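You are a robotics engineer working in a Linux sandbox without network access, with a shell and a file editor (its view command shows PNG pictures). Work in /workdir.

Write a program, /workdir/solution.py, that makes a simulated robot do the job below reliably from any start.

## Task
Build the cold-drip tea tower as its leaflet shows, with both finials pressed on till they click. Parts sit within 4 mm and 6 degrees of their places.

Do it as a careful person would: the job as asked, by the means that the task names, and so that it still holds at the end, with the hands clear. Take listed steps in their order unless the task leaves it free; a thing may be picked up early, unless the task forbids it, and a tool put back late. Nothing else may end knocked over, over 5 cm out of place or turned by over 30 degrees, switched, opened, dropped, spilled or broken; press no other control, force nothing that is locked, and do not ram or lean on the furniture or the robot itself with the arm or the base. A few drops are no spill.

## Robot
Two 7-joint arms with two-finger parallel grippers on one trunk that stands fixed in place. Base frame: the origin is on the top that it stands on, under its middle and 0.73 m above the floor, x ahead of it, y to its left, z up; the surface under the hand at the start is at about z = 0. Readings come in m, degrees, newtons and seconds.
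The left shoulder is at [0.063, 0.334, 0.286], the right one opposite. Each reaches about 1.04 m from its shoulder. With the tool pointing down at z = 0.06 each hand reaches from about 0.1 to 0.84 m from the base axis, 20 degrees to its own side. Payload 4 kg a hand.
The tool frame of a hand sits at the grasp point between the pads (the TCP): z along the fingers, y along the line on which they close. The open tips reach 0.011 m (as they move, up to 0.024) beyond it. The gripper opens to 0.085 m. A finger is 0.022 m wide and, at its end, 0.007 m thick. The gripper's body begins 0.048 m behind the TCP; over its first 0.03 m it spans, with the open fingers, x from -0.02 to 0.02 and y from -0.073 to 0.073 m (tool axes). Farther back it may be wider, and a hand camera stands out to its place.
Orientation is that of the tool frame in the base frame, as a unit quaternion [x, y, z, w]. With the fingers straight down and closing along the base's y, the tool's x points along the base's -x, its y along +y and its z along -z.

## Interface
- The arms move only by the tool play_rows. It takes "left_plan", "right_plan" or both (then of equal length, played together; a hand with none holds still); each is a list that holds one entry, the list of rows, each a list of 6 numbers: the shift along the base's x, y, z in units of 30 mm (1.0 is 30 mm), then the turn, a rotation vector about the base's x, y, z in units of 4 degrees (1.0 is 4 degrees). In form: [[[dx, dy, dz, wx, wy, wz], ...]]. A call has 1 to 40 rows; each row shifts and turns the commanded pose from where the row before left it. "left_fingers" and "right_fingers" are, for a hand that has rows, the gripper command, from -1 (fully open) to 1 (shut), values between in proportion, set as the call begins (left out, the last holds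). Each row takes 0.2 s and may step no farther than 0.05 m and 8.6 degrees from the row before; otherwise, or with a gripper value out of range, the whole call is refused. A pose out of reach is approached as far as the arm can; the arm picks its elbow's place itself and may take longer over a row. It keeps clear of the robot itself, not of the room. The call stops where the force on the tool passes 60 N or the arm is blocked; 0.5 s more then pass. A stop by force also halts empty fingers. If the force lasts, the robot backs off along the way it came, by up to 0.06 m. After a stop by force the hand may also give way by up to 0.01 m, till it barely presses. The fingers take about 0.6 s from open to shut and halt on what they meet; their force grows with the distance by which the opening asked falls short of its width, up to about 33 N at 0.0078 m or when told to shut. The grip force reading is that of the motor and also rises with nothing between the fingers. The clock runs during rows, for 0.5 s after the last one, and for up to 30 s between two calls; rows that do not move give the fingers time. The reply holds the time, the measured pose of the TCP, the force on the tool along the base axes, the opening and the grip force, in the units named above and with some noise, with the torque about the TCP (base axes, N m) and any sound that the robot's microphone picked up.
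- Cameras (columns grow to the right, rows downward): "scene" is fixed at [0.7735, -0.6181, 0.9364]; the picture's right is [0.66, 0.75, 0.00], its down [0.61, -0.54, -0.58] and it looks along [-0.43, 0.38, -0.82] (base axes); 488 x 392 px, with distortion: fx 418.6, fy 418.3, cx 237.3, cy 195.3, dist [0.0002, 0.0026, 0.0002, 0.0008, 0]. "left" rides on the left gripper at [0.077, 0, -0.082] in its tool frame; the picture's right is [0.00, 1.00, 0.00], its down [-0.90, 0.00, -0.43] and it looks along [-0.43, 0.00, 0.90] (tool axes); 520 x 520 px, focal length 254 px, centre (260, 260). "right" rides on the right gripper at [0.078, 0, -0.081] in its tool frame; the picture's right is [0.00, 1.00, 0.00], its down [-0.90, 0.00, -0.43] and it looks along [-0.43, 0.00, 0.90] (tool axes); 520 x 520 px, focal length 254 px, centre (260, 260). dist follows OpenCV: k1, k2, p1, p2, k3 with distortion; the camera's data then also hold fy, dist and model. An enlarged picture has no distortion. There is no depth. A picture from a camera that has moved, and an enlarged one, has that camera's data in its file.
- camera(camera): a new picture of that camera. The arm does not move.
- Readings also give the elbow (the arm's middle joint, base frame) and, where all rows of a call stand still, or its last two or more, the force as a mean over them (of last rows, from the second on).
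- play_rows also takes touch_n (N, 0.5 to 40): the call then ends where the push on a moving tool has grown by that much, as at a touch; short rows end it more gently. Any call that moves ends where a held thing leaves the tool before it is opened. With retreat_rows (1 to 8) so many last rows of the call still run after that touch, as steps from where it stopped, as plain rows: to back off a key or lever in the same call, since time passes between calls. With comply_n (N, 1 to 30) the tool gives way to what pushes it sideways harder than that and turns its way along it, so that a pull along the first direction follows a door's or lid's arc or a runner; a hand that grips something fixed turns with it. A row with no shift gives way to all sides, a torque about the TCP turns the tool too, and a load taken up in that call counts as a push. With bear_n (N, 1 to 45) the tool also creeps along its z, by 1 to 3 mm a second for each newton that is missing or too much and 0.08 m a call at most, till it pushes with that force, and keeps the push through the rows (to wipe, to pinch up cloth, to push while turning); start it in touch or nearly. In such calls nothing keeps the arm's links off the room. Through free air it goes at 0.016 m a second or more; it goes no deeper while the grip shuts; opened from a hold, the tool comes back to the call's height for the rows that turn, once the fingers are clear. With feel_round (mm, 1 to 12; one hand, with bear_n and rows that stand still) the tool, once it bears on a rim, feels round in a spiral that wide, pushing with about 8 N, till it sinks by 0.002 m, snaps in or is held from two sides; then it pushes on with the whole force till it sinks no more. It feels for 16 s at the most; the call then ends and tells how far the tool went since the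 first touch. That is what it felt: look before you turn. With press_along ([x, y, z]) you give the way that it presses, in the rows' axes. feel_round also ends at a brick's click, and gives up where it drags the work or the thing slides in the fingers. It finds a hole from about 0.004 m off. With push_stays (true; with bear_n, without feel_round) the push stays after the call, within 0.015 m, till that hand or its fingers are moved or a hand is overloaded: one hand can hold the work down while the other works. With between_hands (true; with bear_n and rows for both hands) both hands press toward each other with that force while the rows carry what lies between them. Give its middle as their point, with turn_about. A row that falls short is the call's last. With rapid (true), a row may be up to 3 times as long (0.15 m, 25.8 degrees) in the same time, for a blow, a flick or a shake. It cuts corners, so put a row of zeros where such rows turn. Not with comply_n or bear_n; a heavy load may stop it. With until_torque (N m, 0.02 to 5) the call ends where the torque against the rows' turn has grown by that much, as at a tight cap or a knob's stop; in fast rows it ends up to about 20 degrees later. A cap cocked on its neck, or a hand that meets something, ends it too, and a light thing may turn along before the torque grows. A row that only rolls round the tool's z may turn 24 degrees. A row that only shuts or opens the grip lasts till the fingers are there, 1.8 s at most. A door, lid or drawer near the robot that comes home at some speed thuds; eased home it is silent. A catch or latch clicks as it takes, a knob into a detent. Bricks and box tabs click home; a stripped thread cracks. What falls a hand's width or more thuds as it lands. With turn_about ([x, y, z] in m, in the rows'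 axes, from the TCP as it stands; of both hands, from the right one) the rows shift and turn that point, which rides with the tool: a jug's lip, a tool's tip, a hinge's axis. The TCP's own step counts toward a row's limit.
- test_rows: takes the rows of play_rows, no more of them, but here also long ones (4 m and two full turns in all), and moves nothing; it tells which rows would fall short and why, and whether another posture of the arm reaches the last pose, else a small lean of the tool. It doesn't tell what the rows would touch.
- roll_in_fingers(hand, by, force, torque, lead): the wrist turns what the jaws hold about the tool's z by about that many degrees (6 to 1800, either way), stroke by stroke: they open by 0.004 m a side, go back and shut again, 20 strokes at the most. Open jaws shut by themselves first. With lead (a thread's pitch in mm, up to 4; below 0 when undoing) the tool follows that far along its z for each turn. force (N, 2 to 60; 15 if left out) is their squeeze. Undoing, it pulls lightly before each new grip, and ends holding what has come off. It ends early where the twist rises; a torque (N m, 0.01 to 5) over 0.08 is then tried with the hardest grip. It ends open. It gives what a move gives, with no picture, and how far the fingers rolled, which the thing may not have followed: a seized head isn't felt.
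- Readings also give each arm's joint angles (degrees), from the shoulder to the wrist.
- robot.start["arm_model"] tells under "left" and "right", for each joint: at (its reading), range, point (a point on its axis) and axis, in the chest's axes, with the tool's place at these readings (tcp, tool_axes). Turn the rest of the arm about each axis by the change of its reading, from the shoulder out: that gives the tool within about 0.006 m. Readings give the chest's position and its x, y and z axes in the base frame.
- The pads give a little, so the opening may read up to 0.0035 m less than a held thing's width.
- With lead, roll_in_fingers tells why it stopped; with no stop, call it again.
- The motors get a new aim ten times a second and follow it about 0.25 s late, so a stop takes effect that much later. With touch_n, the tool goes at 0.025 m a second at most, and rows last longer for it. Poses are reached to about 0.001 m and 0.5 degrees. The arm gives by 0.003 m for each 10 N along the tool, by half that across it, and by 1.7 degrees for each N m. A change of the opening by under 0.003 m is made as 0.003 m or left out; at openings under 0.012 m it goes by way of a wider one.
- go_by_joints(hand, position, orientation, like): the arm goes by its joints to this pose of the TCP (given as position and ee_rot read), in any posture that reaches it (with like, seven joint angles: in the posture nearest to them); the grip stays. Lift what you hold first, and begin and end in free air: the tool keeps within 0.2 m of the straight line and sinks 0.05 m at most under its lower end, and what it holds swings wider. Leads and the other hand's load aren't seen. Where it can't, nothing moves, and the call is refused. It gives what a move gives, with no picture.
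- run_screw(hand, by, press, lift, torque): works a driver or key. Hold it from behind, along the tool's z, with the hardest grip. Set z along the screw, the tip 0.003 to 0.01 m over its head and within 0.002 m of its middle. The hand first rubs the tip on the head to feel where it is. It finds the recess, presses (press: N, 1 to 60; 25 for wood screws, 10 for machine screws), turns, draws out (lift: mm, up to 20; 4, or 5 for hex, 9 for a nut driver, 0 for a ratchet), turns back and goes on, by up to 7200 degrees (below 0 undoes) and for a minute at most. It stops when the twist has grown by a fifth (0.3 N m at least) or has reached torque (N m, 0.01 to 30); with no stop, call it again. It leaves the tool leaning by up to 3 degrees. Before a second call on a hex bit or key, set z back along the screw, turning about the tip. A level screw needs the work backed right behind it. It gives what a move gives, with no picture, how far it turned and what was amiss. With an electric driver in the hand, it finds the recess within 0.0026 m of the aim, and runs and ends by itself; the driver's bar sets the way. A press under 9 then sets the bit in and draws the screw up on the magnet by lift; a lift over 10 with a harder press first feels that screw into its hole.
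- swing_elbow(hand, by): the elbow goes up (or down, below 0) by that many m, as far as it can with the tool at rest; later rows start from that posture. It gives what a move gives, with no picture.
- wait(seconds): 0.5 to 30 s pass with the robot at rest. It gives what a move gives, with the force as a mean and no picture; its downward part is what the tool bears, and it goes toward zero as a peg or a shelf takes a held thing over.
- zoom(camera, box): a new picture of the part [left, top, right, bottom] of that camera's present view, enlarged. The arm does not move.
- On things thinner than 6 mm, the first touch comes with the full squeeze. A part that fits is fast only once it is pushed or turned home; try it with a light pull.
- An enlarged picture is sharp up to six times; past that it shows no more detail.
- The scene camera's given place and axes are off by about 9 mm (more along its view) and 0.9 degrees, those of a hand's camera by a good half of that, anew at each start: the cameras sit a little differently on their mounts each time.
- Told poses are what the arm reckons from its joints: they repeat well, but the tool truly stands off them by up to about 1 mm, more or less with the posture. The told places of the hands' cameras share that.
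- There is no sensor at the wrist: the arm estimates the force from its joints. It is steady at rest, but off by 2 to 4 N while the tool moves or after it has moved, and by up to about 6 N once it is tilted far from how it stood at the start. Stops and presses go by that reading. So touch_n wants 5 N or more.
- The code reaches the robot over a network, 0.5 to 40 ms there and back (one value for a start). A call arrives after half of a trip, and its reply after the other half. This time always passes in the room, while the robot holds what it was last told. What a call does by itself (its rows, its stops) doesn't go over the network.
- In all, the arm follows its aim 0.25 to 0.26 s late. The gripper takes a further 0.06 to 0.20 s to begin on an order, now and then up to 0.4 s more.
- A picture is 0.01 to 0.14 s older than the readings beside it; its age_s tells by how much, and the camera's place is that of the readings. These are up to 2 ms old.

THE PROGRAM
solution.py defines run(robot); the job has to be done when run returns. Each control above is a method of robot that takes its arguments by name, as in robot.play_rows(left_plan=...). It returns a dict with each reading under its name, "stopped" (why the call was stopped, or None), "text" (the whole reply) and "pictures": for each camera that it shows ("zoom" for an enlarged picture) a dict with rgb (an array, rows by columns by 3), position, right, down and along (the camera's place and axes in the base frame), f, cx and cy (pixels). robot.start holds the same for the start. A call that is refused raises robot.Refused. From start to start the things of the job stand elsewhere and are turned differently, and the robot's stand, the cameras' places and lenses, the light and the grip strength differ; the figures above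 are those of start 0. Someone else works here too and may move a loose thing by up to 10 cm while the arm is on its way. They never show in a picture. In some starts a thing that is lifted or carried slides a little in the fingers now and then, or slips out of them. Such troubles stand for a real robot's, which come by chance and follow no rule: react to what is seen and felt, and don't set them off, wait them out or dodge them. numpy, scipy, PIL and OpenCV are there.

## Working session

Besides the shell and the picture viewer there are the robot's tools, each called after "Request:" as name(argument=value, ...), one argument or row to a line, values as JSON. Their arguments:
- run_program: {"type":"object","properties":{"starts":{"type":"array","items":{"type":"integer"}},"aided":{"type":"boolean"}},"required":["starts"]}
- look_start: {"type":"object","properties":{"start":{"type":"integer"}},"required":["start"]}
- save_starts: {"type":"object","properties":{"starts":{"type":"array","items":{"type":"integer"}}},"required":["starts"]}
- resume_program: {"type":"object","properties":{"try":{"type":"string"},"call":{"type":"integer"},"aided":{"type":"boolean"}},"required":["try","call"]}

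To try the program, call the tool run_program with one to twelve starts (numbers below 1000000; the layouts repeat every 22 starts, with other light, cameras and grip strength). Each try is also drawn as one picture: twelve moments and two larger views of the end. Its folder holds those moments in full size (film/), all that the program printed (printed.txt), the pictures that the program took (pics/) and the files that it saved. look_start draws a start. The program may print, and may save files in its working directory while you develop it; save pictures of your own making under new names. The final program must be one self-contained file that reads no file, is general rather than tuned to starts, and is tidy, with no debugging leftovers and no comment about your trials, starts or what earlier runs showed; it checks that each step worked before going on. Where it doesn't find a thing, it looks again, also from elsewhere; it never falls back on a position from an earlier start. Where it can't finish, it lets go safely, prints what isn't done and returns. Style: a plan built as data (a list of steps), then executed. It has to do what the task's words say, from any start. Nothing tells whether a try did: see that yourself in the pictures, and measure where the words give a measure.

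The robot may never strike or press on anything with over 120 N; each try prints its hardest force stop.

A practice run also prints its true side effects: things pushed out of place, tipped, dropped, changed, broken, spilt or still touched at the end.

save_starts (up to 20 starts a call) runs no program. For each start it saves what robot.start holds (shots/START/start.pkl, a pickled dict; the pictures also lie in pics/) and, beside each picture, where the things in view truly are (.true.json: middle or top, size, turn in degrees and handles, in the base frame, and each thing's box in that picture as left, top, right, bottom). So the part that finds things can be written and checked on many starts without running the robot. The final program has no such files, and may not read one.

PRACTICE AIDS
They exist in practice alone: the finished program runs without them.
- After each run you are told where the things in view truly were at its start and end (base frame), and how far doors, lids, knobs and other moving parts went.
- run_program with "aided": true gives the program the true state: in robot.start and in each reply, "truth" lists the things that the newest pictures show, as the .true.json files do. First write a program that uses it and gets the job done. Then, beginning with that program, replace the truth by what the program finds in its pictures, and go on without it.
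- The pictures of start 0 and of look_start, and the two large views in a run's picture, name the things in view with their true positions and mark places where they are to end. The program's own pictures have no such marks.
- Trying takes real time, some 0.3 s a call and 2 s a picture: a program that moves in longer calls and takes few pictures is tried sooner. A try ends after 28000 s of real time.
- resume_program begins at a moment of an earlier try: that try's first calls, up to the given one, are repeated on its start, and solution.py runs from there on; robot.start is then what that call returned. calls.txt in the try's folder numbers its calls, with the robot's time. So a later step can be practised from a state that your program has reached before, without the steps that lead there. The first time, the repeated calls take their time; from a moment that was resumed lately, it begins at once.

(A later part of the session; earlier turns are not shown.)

```bash
cd /workdir; ls; ls dev dev/src; wc -l dev/src/*; cat dev/src/10_head.py dev/src/20_parts.py
```

```text
dev
pics
runs
shots
solution.py
start0
dev:
a.png
b.png
ba.py
elev.py
kin0.py
layouts.py
lib0.py
lib1.py
m2.py
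mont.py
mont0.png
mont1.png
ortho.py
ortho2.py
plan.py
src
tile.py
truth.txt

dev/src:
10_head.py
20_parts.py
30_arm.py
40_bench.py
   96 dev/src/10_head.py
  130 dev/src/20_parts.py
  168 dev/src/30_arm.py
  191 dev/src/40_bench.py
  585 total
"""Build the cold-drip tea tower with two arms and their hand cameras.

The job is the list PLAN, which follows the leaflet. Every part is found in the
hand cameras' pictures, picked by whichever hand suits it, measured in the
fingers, lowered onto its seat by feel and then checked by eye.

Lengths are in millimetres and angles in degrees. A frame is a 4 x 4 matrix in the
base frame. A hand pose is [x, y, z, heading, tilt]: the fingers close along a level
line, the hand's camera lies towards the heading, and a positive tilt leans the
wrist that way.
"""
import itertools
from dataclasses import dataclass, field

import cv2
import numpy as np
from scipy.optimize import least_squares
from scipy.spatial.transform import Rotation


class Setback(Exception):
    """A move or a check did not go as it should."""


# ---------------------------------------------------------------- geometry

UP = np.array([0.0, 0.0, 1.0])


def wrap(angle):
    return (angle + 180) % 360 - 180


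def level(heading):
    """The level unit vectors with these headings."""
    a = np.radians(heading)
    return np.stack([np.cos(a), np.sin(a), np.zeros_like(a)], -1)


def heading_of(vector):
    return np.degrees(np.arctan2(vector[..., 1], vector[..., 0]))


def unit(vector):
    return vector / np.maximum(np.linalg.norm(vector, axis=-1, keepdims=True), 1e-9)


def frame_at(origin, heading=0.0, lean=0.0):
    """A frame whose x axis has this heading and whose z axis leans towards it."""
    frame = np.eye(4)
    frame[:3, :3] = Rotation.from_euler("ZY", [heading, lean], degrees=True).as_matrix()
    frame[:3, 3] = origin
    return frame


def placed(frame, points):
    return np.asarray(points, float) @ frame[:3, :3].T + frame[:3, 3]


def nudged(frame, change):
    """The frame after a shift along its own axes and a turn about them."""
    step = np.eye(4)
    step[:3, :3] = Rotation.from_rotvec(change[3:], degrees=True).as_matrix()
    step[:3, 3] = change[:3]
    return frame @ step


def angle_between(a, b):
    return np.degrees(np.arccos(np.clip(np.dot(a, b), -1, 1)))


def circle(radius, z, x=0.0, count=24):
    return level(np.arange(count) * 360 / count) * radius + [x, 0, z]


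@dataclass
class Block:
    """A prism about the origin of its frame, with rounded upright edges."""
    frame: np.ndarray
    half: tuple
    rounding: float = 0.0

    def distance(self, points):
        local = np.abs((points - self.frame[:3, 3]) @ self.frame[:3, :3])
        x, y, z = np.moveaxis(local - self.half + [self.rounding, self.rounding, 0], -1, 0)
        side = np.hypot(np.maximum(x, 0), np.maximum(y, 0)) + np.minimum(np.maximum(x, y), 0)
        side -= self.rounding
        return np.hypot(np.maximum(side, 0), np.maximum(z, 0)) + np.minimum(np.maximum(side, z), 0)


def rod(a, b, radius):
    """The block of a round rod from a to b."""
    a, b = np.array(a, float), np.array(b, float)
    frame = frame_at((a + b) / 2, heading_of(b - a), angle_between(unit(b - a), UP))
    return Block(frame, (radius, radius, np.linalg.norm(b - a) / 2), radius)


# ---------------------------------------------------------------- the parts and the plan

@dataclass(frozen=True)
class Kind:
    """The shape of a part about its foot, and how it is gripped and seated."""
    name: str
    tint: str                 # the look of its material
    profile: tuple = ()       # outline of a round part from the foot up: (radius, z)
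    slab: tuple = ()          # half length, half width and height of a flat part
    rings: tuple = ()         # further circles that show: (radius, z, x)
    pegs: tuple = ()          # upright pegs: (radius, z of the top, x)
    width: float = 0          # between the fingers
    grip_low: float = 0       # the lowest z that the fingers may reach
    grip_lying: float = 0     # the z at which it is gripped when it lies on its side
    plunge: float = 0         # how far it sinks after it has met its seat
    count: int = 1

    @property
    def height(self):
        return max([z for _, z in self.profile] + [z for _, z, _ in self.pegs] + list(self.slab[2:]))

    @property
    def radius(self):
        return np.hypot(*self.slab[:2]) if self.slab else max(r for r, _ in self.profile)


PEG_X = 60
BASE = Kind("base", "slate", slab=(100, 60, 22), rings=((31.5, 22, 0),),
            pegs=((4.5, 40, -PEG_X), (4.5, 40, PEG_X)))
FLASK = Kind("flask", "glass", ((29, 0), (29, 50), (21, 67), (22.5, 80)), rings=((20.3, 80, 0),),
             width=58, grip_low=32, grip_lying=35, plunge=6)
WALNUT = Kind("walnut column", "walnut", ((10, 0), (10, 95), (4.5, 95), (4.5, 120), (3.4, 121)),
              width=20, grip_low=66, grip_lying=78, plunge=18, count=2)
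SHELF = Kind("shelf", "walnut", slab=(78, 28, 10), rings=((20, 10, 0), (6.4, 10, -PEG_X), (6.4, 10, PEG_X)),
             width=56, grip_low=-4, plunge=26, count=2)
BREW = Kind("brew glass", "glass", ((18, 0), (18, 14), (25, 14), (25, 64)),
            rings=((22.5, 64, 0), (6, 19, 0)), width=50, grip_low=32, grip_lying=45, plunge=14)
BASKET = Kind("leaf basket", "steel", ((21, 0), (21, 38), (26, 38), (26, 47)), rings=((18, 47, 0),),
              width=52, grip_low=37, grip_lying=42, plunge=38)
BRASS = Kind("brass column", "brass", ((8, 0), (8, 85), (4.5, 85), (4.5, 105), (3.4, 106)),
             width=16, grip_low=56, grip_lying=68, plunge=16, count=2)
FINIAL = Kind("finial", "brass", ((9.5, 0), (9.5, 14), (11, 19), (9, 24.5), (3, 28)),
              width=22, grip_low=11, grip_lying=19, plunge=11, count=2)
WATER = Kind("water glass", "glass", ((18, 0), (18, 14), (29, 14), (29, 88)),
             rings=((26.5, 88, 0), (9.5, 32, 0), (7.5, 32, 0)), width=58, grip_low=55, grip_lying=60, plunge=14)
LID = Kind("lid", "walnut", ((25, 0), (25, 6), (29, 6), (29, 18)), rings=((5, 18, 0),),
           width=58, grip_low=7, plunge=6)
NEEDLE = Kind("drip needle", "slate", ((2.5, 0), (2.5, 86), (9, 86), (9, 102)),
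              width=18, grip_low=87, grip_lying=94, plunge=82)
RACK = Kind("column rack", "beech", slab=(102.5, 60, 22), pegs=((8, 65, 62.5),))
REST = Kind("shelf rest", "beech", slab=(55, 75, 16))


@dataclass(frozen=True)
class Step:
    """Seat a part at x along the base with its foot at z, or press it home there."""
    panel: int                # the leaflet's panel
    action: str
    kind: Kind
    x: float
    z: float

    def __str__(self):
        side = "" if self.x == 0 else " (first)" if self.x < 0 else " (second)"
        return f"panel {self.panel}: {self.action} the {self.kind.name}{side}"


PLAN = [
    Step(2, "seat", FLASK, 0, 16),
    Step(2, "seat", WALNUT, -PEG_X, 22),
    Step(2, "seat", WALNUT, PEG_X, 22),
    Step(3, "seat", SHELF, 0, 117),
    Step(4, "seat", BREW, 0, 113),
    Step(4, "seat", BASKET, 0, 139),
    Step(5, "seat", BRASS, -PEG_X, 127),
    Step(5, "seat", BRASS, PEG_X, 127),
    Step(6, "seat", SHELF, 0, 212),
    Step(6, "seat", FINIAL, -PEG_X, 224),
    Step(6, "press", FINIAL, -PEG_X, 222),
    Step(6, "seat", FINIAL, PEG_X, 224),
    Step(6, "press", FINIAL, PEG_X, 222),
    Step(7, "seat", WATER, 0, 208),
    Step(8, "seat", LID, 0, 290),
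    Step(8, "seat", NEEDLE, 0, 226),
]


@dataclass(eq=False)
class Thing:
    kind: Kind
    frame: np.ndarray

    @property
    def foot(self):
        return self.frame[:3, 3]

    @property
    def axis(self):
        return self.frame[:3, 2]

    @property
    def middle(self):
        return self.foot + self.axis * self.kind.height / 2

    @property
    def upright(self):
        return self.axis[2] > 0.9

    def blocks(self):
        kind, blocks = self.kind, []
        if kind.slab:
            length, width, height = kind.slab
            blocks.append(Block(self.frame @ frame_at([0, 0, height / 2]), (length, width, height / 2)))
        tiers = [(max(r0, r1), z0, z1, 0) for (r0, z0), (r1, z1) in itertools.pairwise(kind.profile) if z1 > z0]
        for radius, low, high, x in tiers + [(r, 0, top, x) for r, top, x in kind.pegs]:
            middle = self.frame @ frame_at([x, 0, (low + high) / 2])
            blocks.append(Block(middle, (radius, radius, (high - low) / 2), radius))
        return blocks


def surface_points(kind):
    """Points spread over the outside of a part, in its own frame."""
    if kind.slab:
        length, width, height = kind.slab
        return np.array(list(itertools.product(np.linspace(-length, length, 9), (-width, 0, width), (0, height))))
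    return np.vstack([circle(r0 + (r1 - r0) * t, z0 + (z1 - z0) * t, count=8)
                      for (r0, z0), (r1, z1) in itertools.pairwise(kind.profile)
                      for t in np.linspace(0, 1, 2 + int((z1 - z0) // 25))])
```

```bash
cd /workdir; cat dev/src/30_arm.py dev/src/40_bench.py; cat dev/layouts.py
```

```text
# ---------------------------------------------------------------- arms: reach and clearance

FULL_OPENING = 85
MAST = [rod([0, 0, 0], [0, 0, 55], 55), Block(frame_at([-25, 0, 85]), (100, 35, 45), 10),
        rod([0, 0, 100], [-230, 0, 1000], 35)]
JOINT_LIMITS = np.array([[-165, 165], [-35, 100], [12, 141], [-150, 150], [12, 114], [-160, 160]])


def finger_tip(opening):
    """How far the finger tips reach beyond the grasp point."""
    return np.sqrt(57.15 ** 2 - (36.8 - (FULL_OPENING - opening) / 2) ** 2) - 32.7


def hand_spheres(opening):
    """The hand as spheres (x, y, z, radius) in the tool frame."""
    tip, pad = finger_tip(opening), opening / 2
    finger = [(x, pad + 3, tip - 3, 3) for x in (-8, 0, 8)]
    finger += [(x, pad + 7, tip - back, 7) for x in (-5, 5) for back in (14, 24, 34)]
    finger += [(x, y, z, 13) for x in (-7, 7) for y, z in
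               ((pad + 9, tip - 49), (pad + 20, tip - 56), (pad / 2 + 38, -68), (56, -86), (26, -63), (8, -61))]
    finger += [(62, 27, -152, 27)]
    body = [(0, 0, z, 44) for z in range(-122, -320, -38)]
    body += [(0, 0, -92, 26), (-38, 0, -96, 20), (-38, 0, -116, 20), (85, 0, -100, 25), (55, 0, -118, 12)]
    return np.array(body + finger + [(x, -y, z, r) for x, y, z, r in finger], float)


def tool_axes(poses):
    """The tool's axes, as columns, at these hand poses."""
    ahead, tilt = level(poses[..., 3]), np.radians(poses[..., 4:5])
    x = ahead * np.cos(tilt) - UP * np.sin(tilt)
    z = -ahead * np.sin(tilt) - UP * np.cos(tilt)
    return np.stack([x, np.cross(z, x), z], -1)


def tool_frame(pose):
    frame = np.eye(4)
    frame[:3, :3], frame[:3, 3] = tool_axes(pose), pose[:3]
    return frame


def pose_with(point_in_tool, point, heading, tilt):
    """The hand pose that brings a point of the tool frame to a point of the room."""
    pose = np.array([0, 0, 0, heading, tilt], float)
    pose[:3] = point - tool_axes(pose) @ point_in_tool
    return pose


def shifted(poses, shift):
    return poses + np.append(shift, [0, 0])


def raised(poses, height):
    return shifted(poses, UP * height)


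class Arm:
    """One arm: its geometry, where it stands and what it holds."""

    def __init__(self, name, start):
        self.name = name
        model = start["arm_model"][name]
        points = 1000 * (np.array(model["point"] + [model["tcp"]]) + start["chest position"])
        self.shoulder = np.array([points[0, 0], points[0, 1], points[1, 2]])
        self.upper, self.fore, self.hand = np.linalg.norm(points[[3, 5, 7]] - points[[1, 3, 5]], axis=1)
        self.sense = -np.sign(model["axis"][0][2])    # the right arm is the left one's mirror image
        self.mount = np.zeros(6)                      # how the camera truly sits, against what is told
        self.held = None
        self.grip = None                              # the held part's frame in the tool frame
        self.read(start)

    def read(self, reply):
        self.frame = np.eye(4)
        self.frame[:3, :3] = Rotation.from_quat(reply[self.name + "_ee_rot"]).as_matrix()
        self.frame[:3, 3] = 1000 * np.array(reply[self.name + "_position"])
        self.opening = 1000 * reply[self.name + "_opening"]
        self.force = np.array(reply[self.name + "_wrist_force"])
        self.elbow = 1000 * np.array(reply[self.name + "_elbow"])
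        if self.held:
            self.held.frame = self.frame @ self.grip

    @property
    def pose(self):
        heading = heading_of(self.frame[:3, 1]) + 90
        along = self.frame[:3, 2]
        tilt = np.degrees(np.arctan2(-along @ level(heading), -along[2]))
        return np.array([*self.frame[:3, 3], heading, tilt])

    def posture(self, poses):
        """Joint angles (the third is left out: it is zero), elbow and wrist, elbow up."""
        axes = tool_axes(poses)
        wrist = poses[..., :3] - self.hand * axes[..., 2]
        reach = wrist - self.shoulder
        bearing, out = heading_of(reach), np.hypot(reach[..., 0], reach[..., 1])
        cosine = (out ** 2 + reach[..., 2] ** 2 - self.upper ** 2 - self.fore ** 2) / (2 * self.upper * self.fore)
        bend = np.arccos(np.clip(cosine, -1, 1))
        lift = np.arctan2(out, reach[..., 2]) - np.arctan2(self.fore * np.sin(bend),
                                                           self.upper + self.fore * np.cos(bend))
        ahead = level(bearing)
        elbow = self.shoulder + self.upper * (ahead * np.sin(lift)[..., None] + UP * np.cos(lift)[..., None])
        along, side = unit(wrist - elbow), np.cross(UP, ahead)
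        turn = np.stack([np.cross(side, along), side, along], -2) @ axes
        angles = np.degrees([lift, bend, np.arctan2(turn[..., 1, 2], turn[..., 0, 2]),
                             np.arccos(np.clip(turn[..., 2, 2], -1, 1)),
                             np.arctan2(-turn[..., 2, 1], turn[..., 2, 0])])
        return np.stack([-bearing, *angles], -1), elbow, wrist

    def joint_angles(self, pose):
        angles = self.posture(pose)[0]
        return np.insert(angles * [self.sense, 1, 1, self.sense, 1, self.sense], 2, 0)

    def joint_room(self, poses):
        """How far the tightest joint stays from its limit."""
        angles = self.posture(poses)[0]
        return np.minimum(angles - JOINT_LIMITS[:, 0], JOINT_LIMITS[:, 1] - angles).min(-1)

    def clearance(self, poses, opening, blocks, load=None):
        """The least gap between the arm, with points of a load, and the blocks, per pose."""
        spheres = hand_spheres(opening)
        if load is not None:
            spheres = np.vstack([spheres, np.column_stack([load, np.zeros(len(load))])])
        _, elbow, wrist = self.posture(poses)
        links = [wrist + (elbow - wrist) * t for t in np.linspace(0, 1, 6)]
        links += [elbow + (self.shoulder - elbow) * t for t in (0.15, 0.3, 0.45)]
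        points = np.concatenate([poses[:, None, :3] + spheres[:, :3] @ tool_axes(poses).transpose(0, 2, 1),
                                 np.stack(links, 1)], 1)
        radii = np.append(spheres[:, 3], np.full(len(links), 52))
        gap = np.full(len(poses), 60.0)
        for block in blocks:
            near = block.distance(poses[:, :3]) < 900 if max(block.half) > 110 else \
                block.distance(points[:, ::4]).min(1) < 130
            if near.any():
                gap[near] = np.minimum(gap[near], (block.distance(points[near]) - radii).min(1))
        return gap

    def pedestal(self):
        x, y, z = self.shoulder
        return [rod([x, y, 0], [x, y, z + 50], 58), rod([x, y, z - 110], [x, y, z + 65], 85)]

    def blocks(self, pose):
        """This arm at a pose, as an obstacle for the other one."""
        _, elbow, wrist = self.posture(pose)
        frame = tool_frame(pose)
        return [rod(self.shoulder, elbow + 60 * unit(elbow - self.shoulder), 90),
                rod(elbow, wrist + 50 * unit(wrist - elbow), 90),
                Block(frame @ frame_at([25, 0, -150]), (115, 105, 200), 70)]

    def polar(self, pose):
        """A pose as distance and bearing from the shoulder, z, heading against the bearing, and tilt."""
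        out = pose[:2] - self.shoulder[:2]
        return np.array([np.hypot(*out), heading_of(out), pose[2], wrap(pose[3] - heading_of(out)), pose[4]])

    def from_polar(self, polar):
        polar = np.asarray(polar, float)
        place = self.shoulder[:2] + polar[..., :1] * level(polar[..., 1])[..., :2]
        return np.concatenate([place, polar[..., 2:3], polar[..., 1:2] + polar[..., 3:4], polar[..., 4:]], -1)

    def sweep(self, corners, stride=36, turn=7.5):
        """Poses, a row apart, along arcs about the shoulder through these polar corners."""
        poses = [self.from_polar(corners[:1])]
        for a, b in itertools.pairwise(corners):
            d = b - a
            length = np.linalg.norm([d[0], np.radians(d[1]) * max(a[0], b[0]), d[2]])
            rows = int(np.ceil(max(length / stride, np.hypot(d[1] + d[3], d[4]) / turn, abs(d[1]) / turn)))
            if length > 0.01 or rows > 0:
                poses.append(self.from_polar(a + d * np.arange(1, rows + 1)[:, None] / max(rows, 1)))
        return np.vstack(poses)


# ---------------------------------------------------------------- the bench and what stands on it

TABLE_DEPTH = 800
LEAFLET_WIDTH, LEAFLET_DEPTH, LEAFLET_HEIGHT = 420, 193, 265
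TILTS = (0, -15, 15, -30, 30, -42)


@dataclass
class Bench:
    """What is known of the table and of the things on it."""
    arms: list
    edge: np.ndarray = None       # on the table's front edge, x along it, y away from the wall
    leaflet: np.ndarray = None    # at the middle of its lower edge, x towards its back
    base: Thing = None
    holders: list = field(default_factory=list)
    loose: list = field(default_factory=list)
    built: dict = field(default_factory=dict)

    def room(self):
        """The blocks that never move."""
        blocks = MAST + [block for arm in self.arms for block in arm.pedestal()]
        if self.edge is not None:
            blocks.append(Block(self.edge @ frame_at([0, -TABLE_DEPTH - 215, 500]), (2000, 200, 1000)))
            blocks.append(Block(self.edge @ frame_at([-1000, -430, 40]), (840, 250, 40)))
        if self.leaflet is not None:
            slope = np.degrees(np.arctan2(LEAFLET_DEPTH, LEAFLET_HEIGHT))
            face = self.leaflet @ frame_at([LEAFLET_DEPTH / 2, 0, LEAFLET_HEIGHT / 2], 0, slope)
            blocks.append(Block(face @ frame_at([15, 0, 0]),
                                (20, LEAFLET_WIDTH / 2 + 4, np.hypot(LEAFLET_DEPTH, LEAFLET_HEIGHT) / 2 + 4)))
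            blocks.append(Block(self.leaflet @ frame_at([170, 0, 60]), (80, LEAFLET_WIDTH / 2, 60)))
        return blocks

    def things(self):
        return [thing for thing in [self.base, *self.holders, *self.loose, *self.built.values()] if thing]

    def park_pose(self, arm):
        """Where an idle arm waits: the left one beside the table, the right one over the leaflet."""
        along = 0 if self.edge is None else heading_of(self.edge[:3, 0])
        bearing = 80 if arm.name == "left" else along + 14
        return arm.from_polar([260, bearing, 450, 0, 0])

    def obstacles(self, arm, without=None, extra=(), parked=True):
        """All that an arm has to keep clear of, but for the table top."""
        other = next(a for a in self.arms if a is not arm)
        things = [thing for thing in [*self.things(), *extra] if thing is not without]
        return (self.room() + other.blocks(self.park_pose(other) if parked else other.pose)
                + [block for thing in things for block in thing.blocks()])

    def seat(self, step):
        return self.base.frame @ frame_at([step.x, 0, step.z])


TABLE_TOP = Block(frame_at([0, 0, -500]), (3000, 3000, 500))


# ---------------------------------------------------------------- choosing grasps and paths

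def ready_opening(kind):
    """How far the fingers open to reach round a part and to let go of it."""
    return min(FULL_OPENING, kind.width + 18)


def lift_height(thing):
    """How far over its grasp the hand is clear of a part, and the part of its holder."""
    if not thing.upright:
        return 50
    return max(thing.kind.height - thing.kind.grip_low + 22, 60)


def grasps(thing):
    """The hand poses that take hold of a part."""
    kind, tip = thing.kind, finger_tip(thing.kind.width)
    if kind.slab or not thing.upright:
        along = heading_of(thing.frame[:3, 0] if kind.slab else thing.axis)
        headings = (along, along + 180)
    else:
        headings = range(0, 360, 15)
    poses = []
    for heading, tilt in itertools.product(headings, TILTS):
        aside = np.clip(tilt / 7.5, -4, 4)
        cosine, side_drop = np.cos(np.radians(tilt)), (11 - abs(aside)) * abs(np.sin(np.radians(tilt)))
        if thing.upright:
            depth = 6
            point = thing.foot + UP * (kind.grip_low + depth * cosine + side_drop)
        else:
            point = thing.foot + thing.axis * kind.grip_lying
            depth = min((point[2] - 2 - side_drop) / cosine, 15)
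        poses.append(pose_with([aside, 0, tip - depth], point, heading, tilt))
    return np.array(poses)


def upright_tilt(grip):
    """The hand's tilt at which a part, held so, stands upright."""
    return np.degrees(np.arctan2(-grip[0, 2], -grip[2, 2]))


def placements(kind, grip, seat):
    """The hand poses that put a part, held so, upright on a seat."""
    if kind.slab:
        along = heading_of(seat[:3, 0]) + np.degrees(np.arcsin(grip[1, 0] * np.sign(grip[0, 0])))
        headings = (along, along + 180)
    else:
        headings = heading_of(seat[:3, 0]) + np.arange(0, 360, 15)
    return np.array([pose_with(grip[:3, 3], seat[:3, 3], heading, upright_tilt(grip)) for heading in headings])


def awkwardness(arm, poses, opening, rise, blocks):
    """A cost for working at each pose and up to a height over it; infinite where that can't be done."""
    column = np.stack([raised(poses, height) for height in np.linspace(0, rise, 4)], 1)
    room = arm.joint_room(column).min(1)
    cost = np.full(len(poses), np.inf)
    able = np.flatnonzero(room > 0)
    if len(able):
        gap = arm.clearance(column[able].reshape(-1, 5), opening, blocks).reshape(len(able), -1).min(1)
        gap = np.minimum(gap, arm.clearance(poses[able], opening, [TABLE_TOP]) + 8)
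        twist = np.abs(arm.posture(poses[able])[0][:, 5])
        cost[able] = np.where(gap < 2.5, np.inf, 20 / np.clip(gap, 2.5, 30) + 8 / (np.minimum(room[able], 30) + 2)
                              + (twist / 130) ** 2)
    return cost


def placement_costs(bench, arm, thing, grip, seat, extra=()):
    poses = placements(thing.kind, grip, seat)
    if abs(poses[0, 4]) > 92:
        return poses, np.full(len(poses), np.inf)
    blocks = bench.obstacles(arm, thing, extra)
    rise = max(thing.kind.plunge + 35, lift_height(Thing(thing.kind, seat)) - 10)
    return poses, awkwardness(arm, poses, ready_opening(thing.kind), rise, blocks) + (poses[:, 4] / 60) ** 2


def ways(bench, thing, seat, extra=()):
    """The ways (cost, arm, grasp) to take a part and put it on a seat, the best first."""
    found = []
    for arm in bench.arms:
        poses = grasps(thing)
        costs = awkwardness(arm, poses, ready_opening(thing.kind), lift_height(thing),
                            bench.obstacles(arm, thing, extra))
        if thing.upright:
            costs += (poses[:, 4] / 20) ** 2
        onward = {}
        for cost, pose in zip(costs, poses):
            if np.isfinite(cost):
                grip = np.linalg.inv(tool_frame(pose)) @ thing.frame
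                tilt = round(upright_tilt(grip))
                if tilt not in onward:
                    onward[tilt] = placement_costs(bench, arm, thing, grip, seat, extra)[1].min()
                found.append((cost + onward[tilt], arm, pose))
    return sorted((way for way in found if np.isfinite(way[0])), key=lambda way: way[0])


def route(arm, goal, opening, blocks):
    """Poses, a row apart, that lead the arm and its load clear of the blocks to a goal."""
    load = placed(arm.grip, surface_points(arm.held.kind)) if arm.held else None
    start, end = arm.polar(arm.pose), arm.polar(goal)
    blocks = blocks + [TABLE_TOP]
    ends = np.array([arm.pose, goal])
    gaps, rooms = arm.clearance(ends, opening, blocks, load), arm.joint_room(ends)

    def over(corner, z):
        """The corner, raised towards z as far as the arm can follow."""
        for height in np.arange(max(z, corner[2]), corner[2], -20):
            if arm.joint_room(arm.from_polar([*corner[:2], height, *corner[3:]])) > 0:
                return np.array([*corner[:2], height, *corner[3:]])
        return corner

    def candidates():
        yield [start, end]
        for z in range(int(min(start[2], end[2])) + 40, 520, 40):
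            yield [start, over(start, z), over(end, z), end]
        chance = np.random.default_rng(0)
        for _ in range(400):
            z = chance.uniform(250, 520)
            vias = [(start + (end - start) * t) * [0, 1, 0, 1, chance.uniform()]
                    + [chance.uniform(250, 600), chance.normal(0, 12), z, chance.normal(0, 30), 0]
                    for t in sorted(chance.uniform(0, 1, chance.integers(1, 3)))]
            yield [start, over(start, z * chance.uniform(0.3, 1)), *vias, over(end, z * chance.uniform(0.3, 1)), end]

    for wanted in (30, 14):
        for corners in candidates():
            fine = arm.sweep(corners, 14, 4)
            if arm.joint_room(fine).min() < min(0, rooms.min() - 1):
                continue
            away = np.linalg.norm(fine[:, None, :3] - ends[:, :3], axis=2)
            needed = np.minimum((gaps - 1.5 + 0.12 * np.maximum(away - 50, 0)).min(1), wanted)
            if (arm.clearance(fine[::3], opening, blocks, load) >= needed[::3]).all() and \
                    (arm.clearance(fine, opening, blocks, load) >= needed).all():
                legs = [arm.sweep([a, b]) for a, b in itertools.pairwise(corners) if np.abs(a - b).max() > 0.01]
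                return np.vstack(legs or [goal[None]])
    raise Setback(f"no clear path for the {arm.name} hand")

import json,pickle,glob,numpy as np,time
src=''.join(open(f).read() for f in sorted(glob.glob('/workdir/dev/src/[1-6]*.py')))
exec(compile(src,'src','exec'))
NAMES={'tower base':BASE,'drip flask':FLASK,'walnut column':WALNUT,'brass column':BRASS,'tower shelf':SHELF,'short brew glass':BREW,'leaf basket':BASKET,'tall water glass':WATER,'tank lid':LID,'drip needle':NEEDLE,'tower finial':FINIAL}
def thing_of(t):
    k=NAMES[t['name']]; c=np.array(t['centre'])*1000.
    f=frame_at(c,t['yaw']+180,t['tilt']) if t['tilt']>30 else frame_at(c,t['yaw'])
    f[:3,3]=c-f[:3,2]*k.height/2
    return Thing(k,f)
def truth_of(s):
    th={}
    for c in ['scene','left','right']:
        for t in json.load(open(f'/workdir/shots/{s}/pics/000_{c}.true.json'))['things']:
            th[(t['name'],tuple(t['centre']))]=t
    return list(th.values())
def holders_of(loose):
    n=[t for t in loose if t.kind is NEEDLE][0]; cols=[t for t in loose if t.kind in (WALNUT,BRASS)]
    h=heading_of(n.frame[:3,0]); c=n.foot*[1,1,0]-level(h)*62.5
    sh=[t for t in loose if t.kind is SHELF]
    return [Thing(RACK,frame_at(c,h)),Thing(REST,frame_at((sh[0].foot+sh[1].foot)/2*[1,1,0],heading_of(sh[0].frame[:3,0])))]
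def bench_of(s):
    st=pickle.load(open(f'/workdir/shots/{s}/start.pkl','rb')); b=Bench([Arm('left',st),Arm('right',st)])
    T=truth_of(s); th=[thing_of(t) for t in T if t['name'] in NAMES]
    b.base=[t for t in th if t.kind is BASE][0]; b.loose=[t for t in th if t.kind is not BASE]; b.holders=holders_of(b.loose)
    a=0 if b.holders[0].foot[1]>0 else -45
    b.edge=frame_at(level(a+90)*390,a)
    for t in T:
        if t['name']=='leaflet':
            h=t['yaw']+90; b.leaflet=frame_at(np.array(t['centre'])*[1000,1000,0]-level(h)*96.5,h)
    return b
if __name__=='__main__':
  for s in range(22):
    b=bench_of(s); out=[]; t0=time.time()
    if s==3:
        for t in truth_of(s):
            if t['name']=='column rack': print(t,b.holders[0].foot)
        for t in b.loose:
            if t.kind in (WALNUT,BRASS,NEEDLE): print(t.kind.name,placed(np.linalg.inv(b.holders[0].frame),t.foot).round(1))
    for st in PLAN:
        if st.action!='seat': continue
        c=[t for t in b.loose if t.kind is st.kind]
        if not c: out.append(st.kind.name[:4]+':?'); b.built[st]=Thing(st.kind,b.seat(st)); continue
        w=sorted([(w[0][0],i,w[0]) for i,t in enumerate(c) for w in [ways(b,t,b.seat(st))] if w])
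        i=w[0][1] if w else 0
        out.append(st.kind.name[:4]+(':%s%d/%.1f'%(w[0][2][1].name[0],w[0][2][2][4],w[0][0]) if w else ':NONE'))
        b.loose.remove(c[i]); b.built[st]=Thing(st.kind,b.seat(st))
    print(s,' '.join(out),'%.0fs'%(time.time()-t0))
```

View /workdir/start0/pics/000_scene.png

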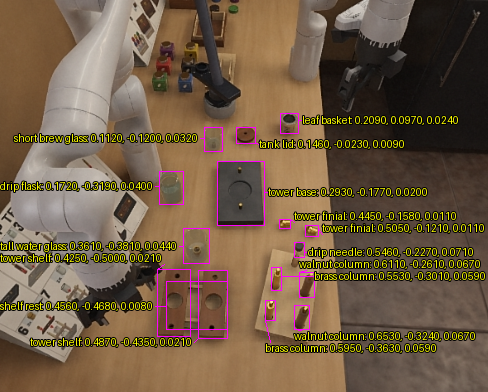

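View /workdir/start0/pics/000_left.png

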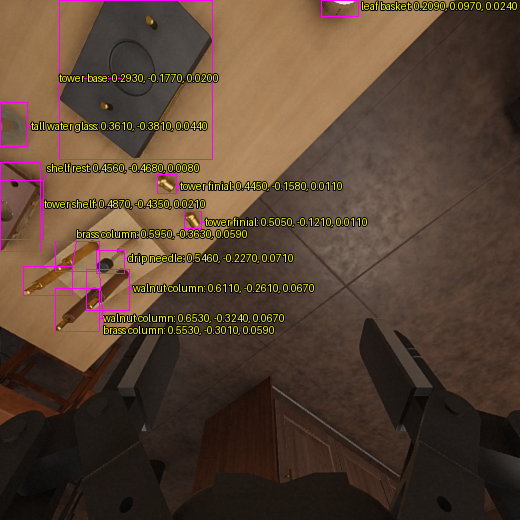

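```bash
cd /workdir; cat dev/lib1.py; cat dev/tile.py; ls runs runs/006_start1 runs/007_start1 | head -120; cat shots/3/pics/000_scene.true.json | head -c 1500
```

```text
import numpy as np, cv2, time, pickle
from scipy.spatial.transform import Rotation as Rot
def frame(az,tilt=0):
    return Rot.from_euler('z',az,degrees=True)*Rot.from_euler('y',tilt,degrees=True)*Rot.from_quat([1,0,0,0])
def wrap(a): return (a+180)%360-180
def tip(w): return 0.011+np.sqrt(0.05715**2-(0.0368-(0.085-w)/2)**2)-0.0437
def ik(h,p,rot):
    m=1 if h=='left' else -1
    Rm=rot.as_matrix(); W=np.array(p)-0.3095*Rm[:,2]-np.array([0.06,0.33*m,0.2858])
    r=np.hypot(W[0],W[1]); az=np.arctan2(W[1],W[0])
    a,b=0.4208,0.3143; c=(r*r+W[2]**2-a*a-b*b)/(2*a*b); q4=np.arccos(np.clip(c,-1,1))
    q2=np.arctan2(r,W[2])-np.arctan2(b*np.sin(q4),a+b*np.cos(q4))
    M=(Rot.from_euler('ZY',[az,q2+q4]).inv()*rot*Rot.from_euler('z',np.pi)).as_euler('ZYZ')
    return np.degrees([-m*az,q2,0,q4,m*M[0],M[1],m*M[2]])
class R:
    def __init__(s,robot,h='left'):
        s.r=robot; s.last=robot.start; s.h=h
    def pose(s): return np.array(s.last[s.h+'_position']),Rot.from_quat(s.last[s.h+'_ee_rot'])
    def at(s):
        p,r=s.pose(); m=r.as_matrix(); az=np.degrees(np.arctan2(-m[0,1]*-1,-m[1,1])); u=np.array([np.cos(np.radians(az)),np.sin(np.radians(az)),0])
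        return p,az,np.degrees(np.arctan2(-m[:,2]@u,-m[2,2]))
    def show(s,tag):
        h=s.h;L=s.last; extra=[l for l in L['text'].split('\n') if not l.startswith(('time','left_','right_','chest','left joints','right joints'))]
        print(f"{L['time']:6.1f} {tag}",np.round(np.array(L[h+'_position'])*1000,1).tolist(),'F',L[h+'_wrist_force'],'op',round(L[h+'_opening']*1000,1),L[h+'_gripper_force'],'q3 %d q7 %d'%(L[h+'_joint angles'][2],L[h+'_joint angles'][6]),L['stopped'] or '',*extra)
    def rows(s,rows,tag='',fingers=None,**kw):
        for i in range(0,len(rows),40):
            a={s.h+'_plan':[[list(map(float,r)) for r in rows[i:i+40]]]}
            if fingers is not None: a[s.h+'_fingers']=fingers
            s.last=s.r.play_rows(**a,**kw)
        s.show(tag)
    def path(s,poses,hold=2,**kw):
        p0,r0=s.pose(); rows=[]
        for p,r in poses:
            rows.append(list((p-p0)/0.03)+list((r*r0.inv()).as_rotvec(degrees=True)/4)); p0,r0=p,r
        s.rows(rows+[[0]*6]*hold,**kw)
    def line(s,p,rot=None,step=0.03,**kw):
        p0,r0=s.pose(); p=np.array(p,float); rot=r0 if rot is None else rot; w=(rot*r0.inv()).as_rotvec()
        n=int(max(1,np.ceil(np.linalg.norm(p-p0)/step),np.ceil(np.degrees(np.linalg.norm(w))/7)))
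        s.path([(p0+(p-p0)*t,Rot.from_rotvec(w*t)*r0) for t in np.arange(1,n+1)/n],**kw)
    def by(s,d,**kw): s.line(s.pose()[0]+d,**kw)
    def travel(s,p,az,tilt=0,**kw):
        o=np.array([0.06,0.33 if s.h=='left' else -0.33])
        def cyl(p,az,t):
            a=np.degrees(np.arctan2(p[1]-o[1],p[0]-o[0])); return np.array([np.hypot(*(p[:2]-o)),a,p[2],wrap(az-a),t])
        a=cyl(*s.at()); b=cyl(np.array(p,float),az,tilt); d=b-a
        n=int(max(1,np.ceil(np.linalg.norm([d[0],np.radians(d[1])*max(a[0],b[0]),d[2]])/0.04),np.ceil(np.hypot(d[1]+d[3],d[4])/7.5)))
        out=[]
        for t in np.arange(1,n+1)/n:
            c=a+d*t; out.append((np.array([o[0]+c[0]*np.cos(np.radians(c[1])),o[1]+c[0]*np.sin(np.radians(c[1])),c[2]]),frame(c[1]+c[3],c[4])))
        s.path(out,**kw)
    def grip(s,w,tag='grip'): s.rows([[0]*6]*1,fingers=float(np.clip(1-w/0.0425,-1,1)),tag=tag)
    def home(s,p,az,tilt=0):
        rot=frame(az,tilt); s.last=s.r.go_by_joints(hand=s.h,position=list(p),orientation=list(rot.as_quat()),like=list(ik(s.h,p,rot))); s.show('home')
    def truth(s,name,near=None,cam=None):
        T=s.r.camera(camera=cam or s.h)['truth'] if near is None or True else None
        T=[t for t in T if name in t['name']]
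        if near is not None: T=sorted(T,key=lambda t:np.linalg.norm(np.array(t['centre'][:len(near)])-near))[:1]
        for t in T: print('      truth',t['name'],t['centre'],t['yaw'],t['tilt'],t['foot_top_z'])
        return T
    def pic(s,name,zoom=0,cam=None,c=(260,300)):
        h=cam or s.h
        r=s.r.camera(camera=h) if not zoom else s.r.zoom(camera=h,box=[c[0]-260/zoom,c[1]-260/zoom,c[0]+260/zoom,c[1]+260/zoom])
        p=r['pictures']['zoom' if zoom else h]
        cv2.imwrite(name+'.png',p['rgb'][:,:,::-1])
        q={k:v for k,v in p.items() if k!='rgb'}
        q['tool']={k:s.last[k] for k in s.last if k.startswith(h)}; q['truth']=r.get('truth')
        pickle.dump(q,open(name+'.pkl','wb'))
B=np.array([0.3272,0.1228]); U=np.array([np.cos(np.radians(-17.2)),np.sin(np.radians(-17.2))])
def pickplace(r,name,src,z,w,az,dst,dz,az2,depth,off=(0,0),openw=None,safe=0.27,tilt=0):
    print('==',name)
    openw=openw or min(0.085,w+0.025); src=np.array(src); dst=np.array(dst)+off
    r.travel([*src,safe],az,tilt,tag='over',fingers=1-openw/0.0425)
    r.line([*src,z],tag='down'); r.grip(0); r.pic(name+'_g',2); r.truth(name.split('_')[0],src)
    r.line([*src,safe],tag='lift')
    r.travel([*dst,max(safe,z+dz+depth+0.03)],az2,tilt,tag='carry')
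    r.line([*dst,z+dz+depth+0.006],frame(az2,tilt),tag='hover'); r.pic(name+'_h',2); r.truth(name.split('_')[0],dst)
    r.line([*dst,z+dz-0.003],step=0.003,touch_n=8,hold=0,tag='insert(want %.1f)'%((z+dz)*1000))
    if r.pose()[0][2]>z+dz+0.003:
        r.rows([[0]*6]*3,bear_n=8,feel_round=4,tag='feel')
    r.truth(name.split('_')[0],dst)
    r.grip(openw,'open'); r.line([*dst,max(safe,z+dz+0.06)],tag='up'); r.truth(name.split('_')[0],dst); r.pic(name+'_e',2)
def show(s,tag):
    h=s.h;L=s.last; extra=[l[:60] if 'changed by as much' not in l else 'TOUCH' for l in L['text'].split('\n') if not l.startswith(('time','left_','right_','chest','left joints','right joints'))]
    print(f"{L['time']:6.1f} {tag}",np.round(np.array(L[h+'_position'])*1000,1).tolist(),'F',L[h+'_wrist_force'],'op',round(L[h+'_opening']*1000,1),L[h+'_gripper_force'],*extra)
R.show=show
def u(a): return np.array([np.cos(np.radians(a)),np.sin(np.radians(a)),0])
import cv2,numpy as np,sys
# tile.py cols size files...
c=int(sys.argv[1]); S=int(sys.argv[2]); ims=[]
for n in sys.argv[3:]:
    im=cv2.imread(n if n.endswith('.png') else n+'.png')
    if im is None: continue
    h,w=im.shape[:2]; im=cv2.resize(im,(S,int(S*h/w)),interpolation=cv2.INTER_AREA if S<w else cv2.INTER_CUBIC)
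    o=np.zeros((S,S,3),np.uint8); o[:min(S,len(im))]=im[:S]
    cv2.putText(o,n.split('/')[-1][-28:],(3,14),0,0.5,(0,255,0),1); ims.append(o)
while len(ims)%c: ims.append(ims[0]*0)
cv2.imwrite('/workdir/dev/a.png',np.vstack([np.hstack(ims[i:i+c]) for i in range(0,len(ims),c)]))
runs:
002_start1
004_start1
005_start1
006_start1
007_start1
008_start1
009_start1
010_start1
011_start1

runs/006_start1:
base0.pkl
base0.png
base1.pkl
base1.png
base2.pkl
base2.png
base3.pkl
base3.png
base4.pkl
base4.png
base5.pkl
base5.png
bask0.pkl
bask0.png
bask0z.pkl
bask0z.png
bask1.pkl
bask1.png
bask1z.pkl
bask1z.png
brew0.pkl
brew0.png
brew0z.pkl
brew0z.png
brew1.pkl
brew1.png
brew1z.pkl
brew1z.png
brew2.pkl
brew2.png
brew2z.pkl
brew2z.png
cal.npy
calls.txt
film
film.png
fin0.pkl
fin0.png
fin0z.pkl
fin0z.png
fin1.pkl
fin1.png
fin1z.pkl
fin1z.png
flask0.pkl
flask0.png
flask0z.pkl
flask0z.png
flask1.pkl
flask1.png
flask1z.pkl
flask1z.png
grip0.pkl
grip0.png
grip1.pkl
grip1.png
grip2.pkl
grip2.png
grip3.pkl
grip3.png
lid0.pkl
lid0.png
lid0z.pkl
lid0z.png
mast0.pkl
mast0.png
mast1.pkl
mast1.png
pics
printed.txt
rack0.pkl
rack0.png
rack0z.pkl
rack0z.png
rack1.pkl
rack1.png
rack1z.pkl
rack1z.png
rack2.pkl
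rack2.png
rack2z.pkl
rack2z.png
shelf0.pkl
shelf0.png
shelf0z.pkl
shelf0z.png
solution.py
water0.pkl
water0.png
water0z.pkl
water0z.png
water1.pkl
water1.png
water1z.pkl
water1z.png

runs/007_start1:
basket_e.pkl
basket_e.png
basket_g.pkl
basket_g.png
basket_h.pkl
basket_h.png
brass_a_e.pkl
brass_a_e.png
brass_a_g.pkl
brass_a_g.png
brass_a_h.pkl
{"time_s": 0.0, "things": [{"name": "tower base", "centre": [0.309, -0.321, 0.02], "size": [0.2, 0.12, 0.04], "yaw": -135.0, "tilt": 0, "foot_top_z": [0.0, 0.04], "box": [252, 126, 343, 200]}, {"name": "drip flask", "centre": [0.201, 0.05, 0.04], "size": [0.058, 0.058, 0.08], "yaw": -69.0, "tilt": 0, "foot_top_z": [0.0, 0.08], "box": [277, 305, 303, 333]}, {"name": "walnut column", "centre": [0.658, -0.264, 0.067], "size": [0.02, 0.02, 0.121], "yaw": 144.0, "tilt": 0, "foot_top_z": [0.006, 0.127], "box": [151, 123, 166, 141]}, {"name": "brass column", "centre": [0.617, -0.321, 0.059], "size": [0.016, 0.016, 0.106], "yaw": 144.0, "tilt": 0, "foot_top_z": [0.006, 0.112], "box": [178, 109, 188, 125]}, {"name": "tower shelf", "centre": [0.447, -0.474, 0.021], "size": [0.156, 0.056, 0.01], "yaw": 137.0, "tilt": 0, "foot_top_z": [0.016, 0.026], "box": [244, 58, 290, 121]}, {"name": "walnut column", "centre": [0.598, -0.22, 0.067], "size": [0.02, 0.02, 0.121], "yaw": 144.0, "tilt": 0, "foot_top_z": [0.006, 0.127], "box": [169, 150, 182, 165]}, {"name": "brass column", "centre": [0.556, -0.277, 0.059], "size": [0.016, 0.016, 0.106], "yaw": 144.0, "tilt": 0, "foot_top_z": [0.006, 0.112], "box": [195, 135, 204, 149]}, {"name": "tower shelf", "centre": [0.386, -0.54, 0.021], "size": [0.156, 0.056, 0.01], "yaw": 137.0, "tilt": 0, "foot_top_z": [0.016, 0.026], "box": [275, 43, 322, 105]}, {"name": "short brew glass", "centre": [0.148, -0.224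, 0.032], "size": [0.05, 0.05, 0.064], "yaw": -1
```

```bash
cd /workdir; python dev/tile.py 4 400 runs/006_start1/{base0,base3,flask0z,flask1z,brew0z,brew1z,water0z,water1z,bask0z,lid0z,fin0z,rack0z,rack1z,shelf0z,fin1z,bask1z}; cp dev/a.png dev/b.png; ls runs/007_start1 runs/008_start1 runs/010_start1 | grep png | tr '\n' ' '
```

```text
basket_e.png basket_g.png basket_h.png brass_a_e.png brass_a_g.png brass_a_h.png brass_b_e.png brass_b_g.png brass_b_h.png brew_e.png brew_g.png brew_h.png film.png flask_e.png flask_g.png flask_h.png shelf_a_e.png shelf_a_g.png shelf_a_h.png shelf_b_e.png shelf_b_g.png shelf_b_h.png walnut_a_e.png walnut_a_g.png walnut_a_h.png walnut_b_e.png walnut_b_g.png walnut_b_h.png f0.png f1.png f2.png f3.png f4.png f5.png f6.png film.png film.png leaf.png leaf1.png lid_e.png lid_g.png lid_h.png n_e.png n_g.png n_h.png n_i.png side.png side2.png water_e.png water_g.png water_h.png 
```

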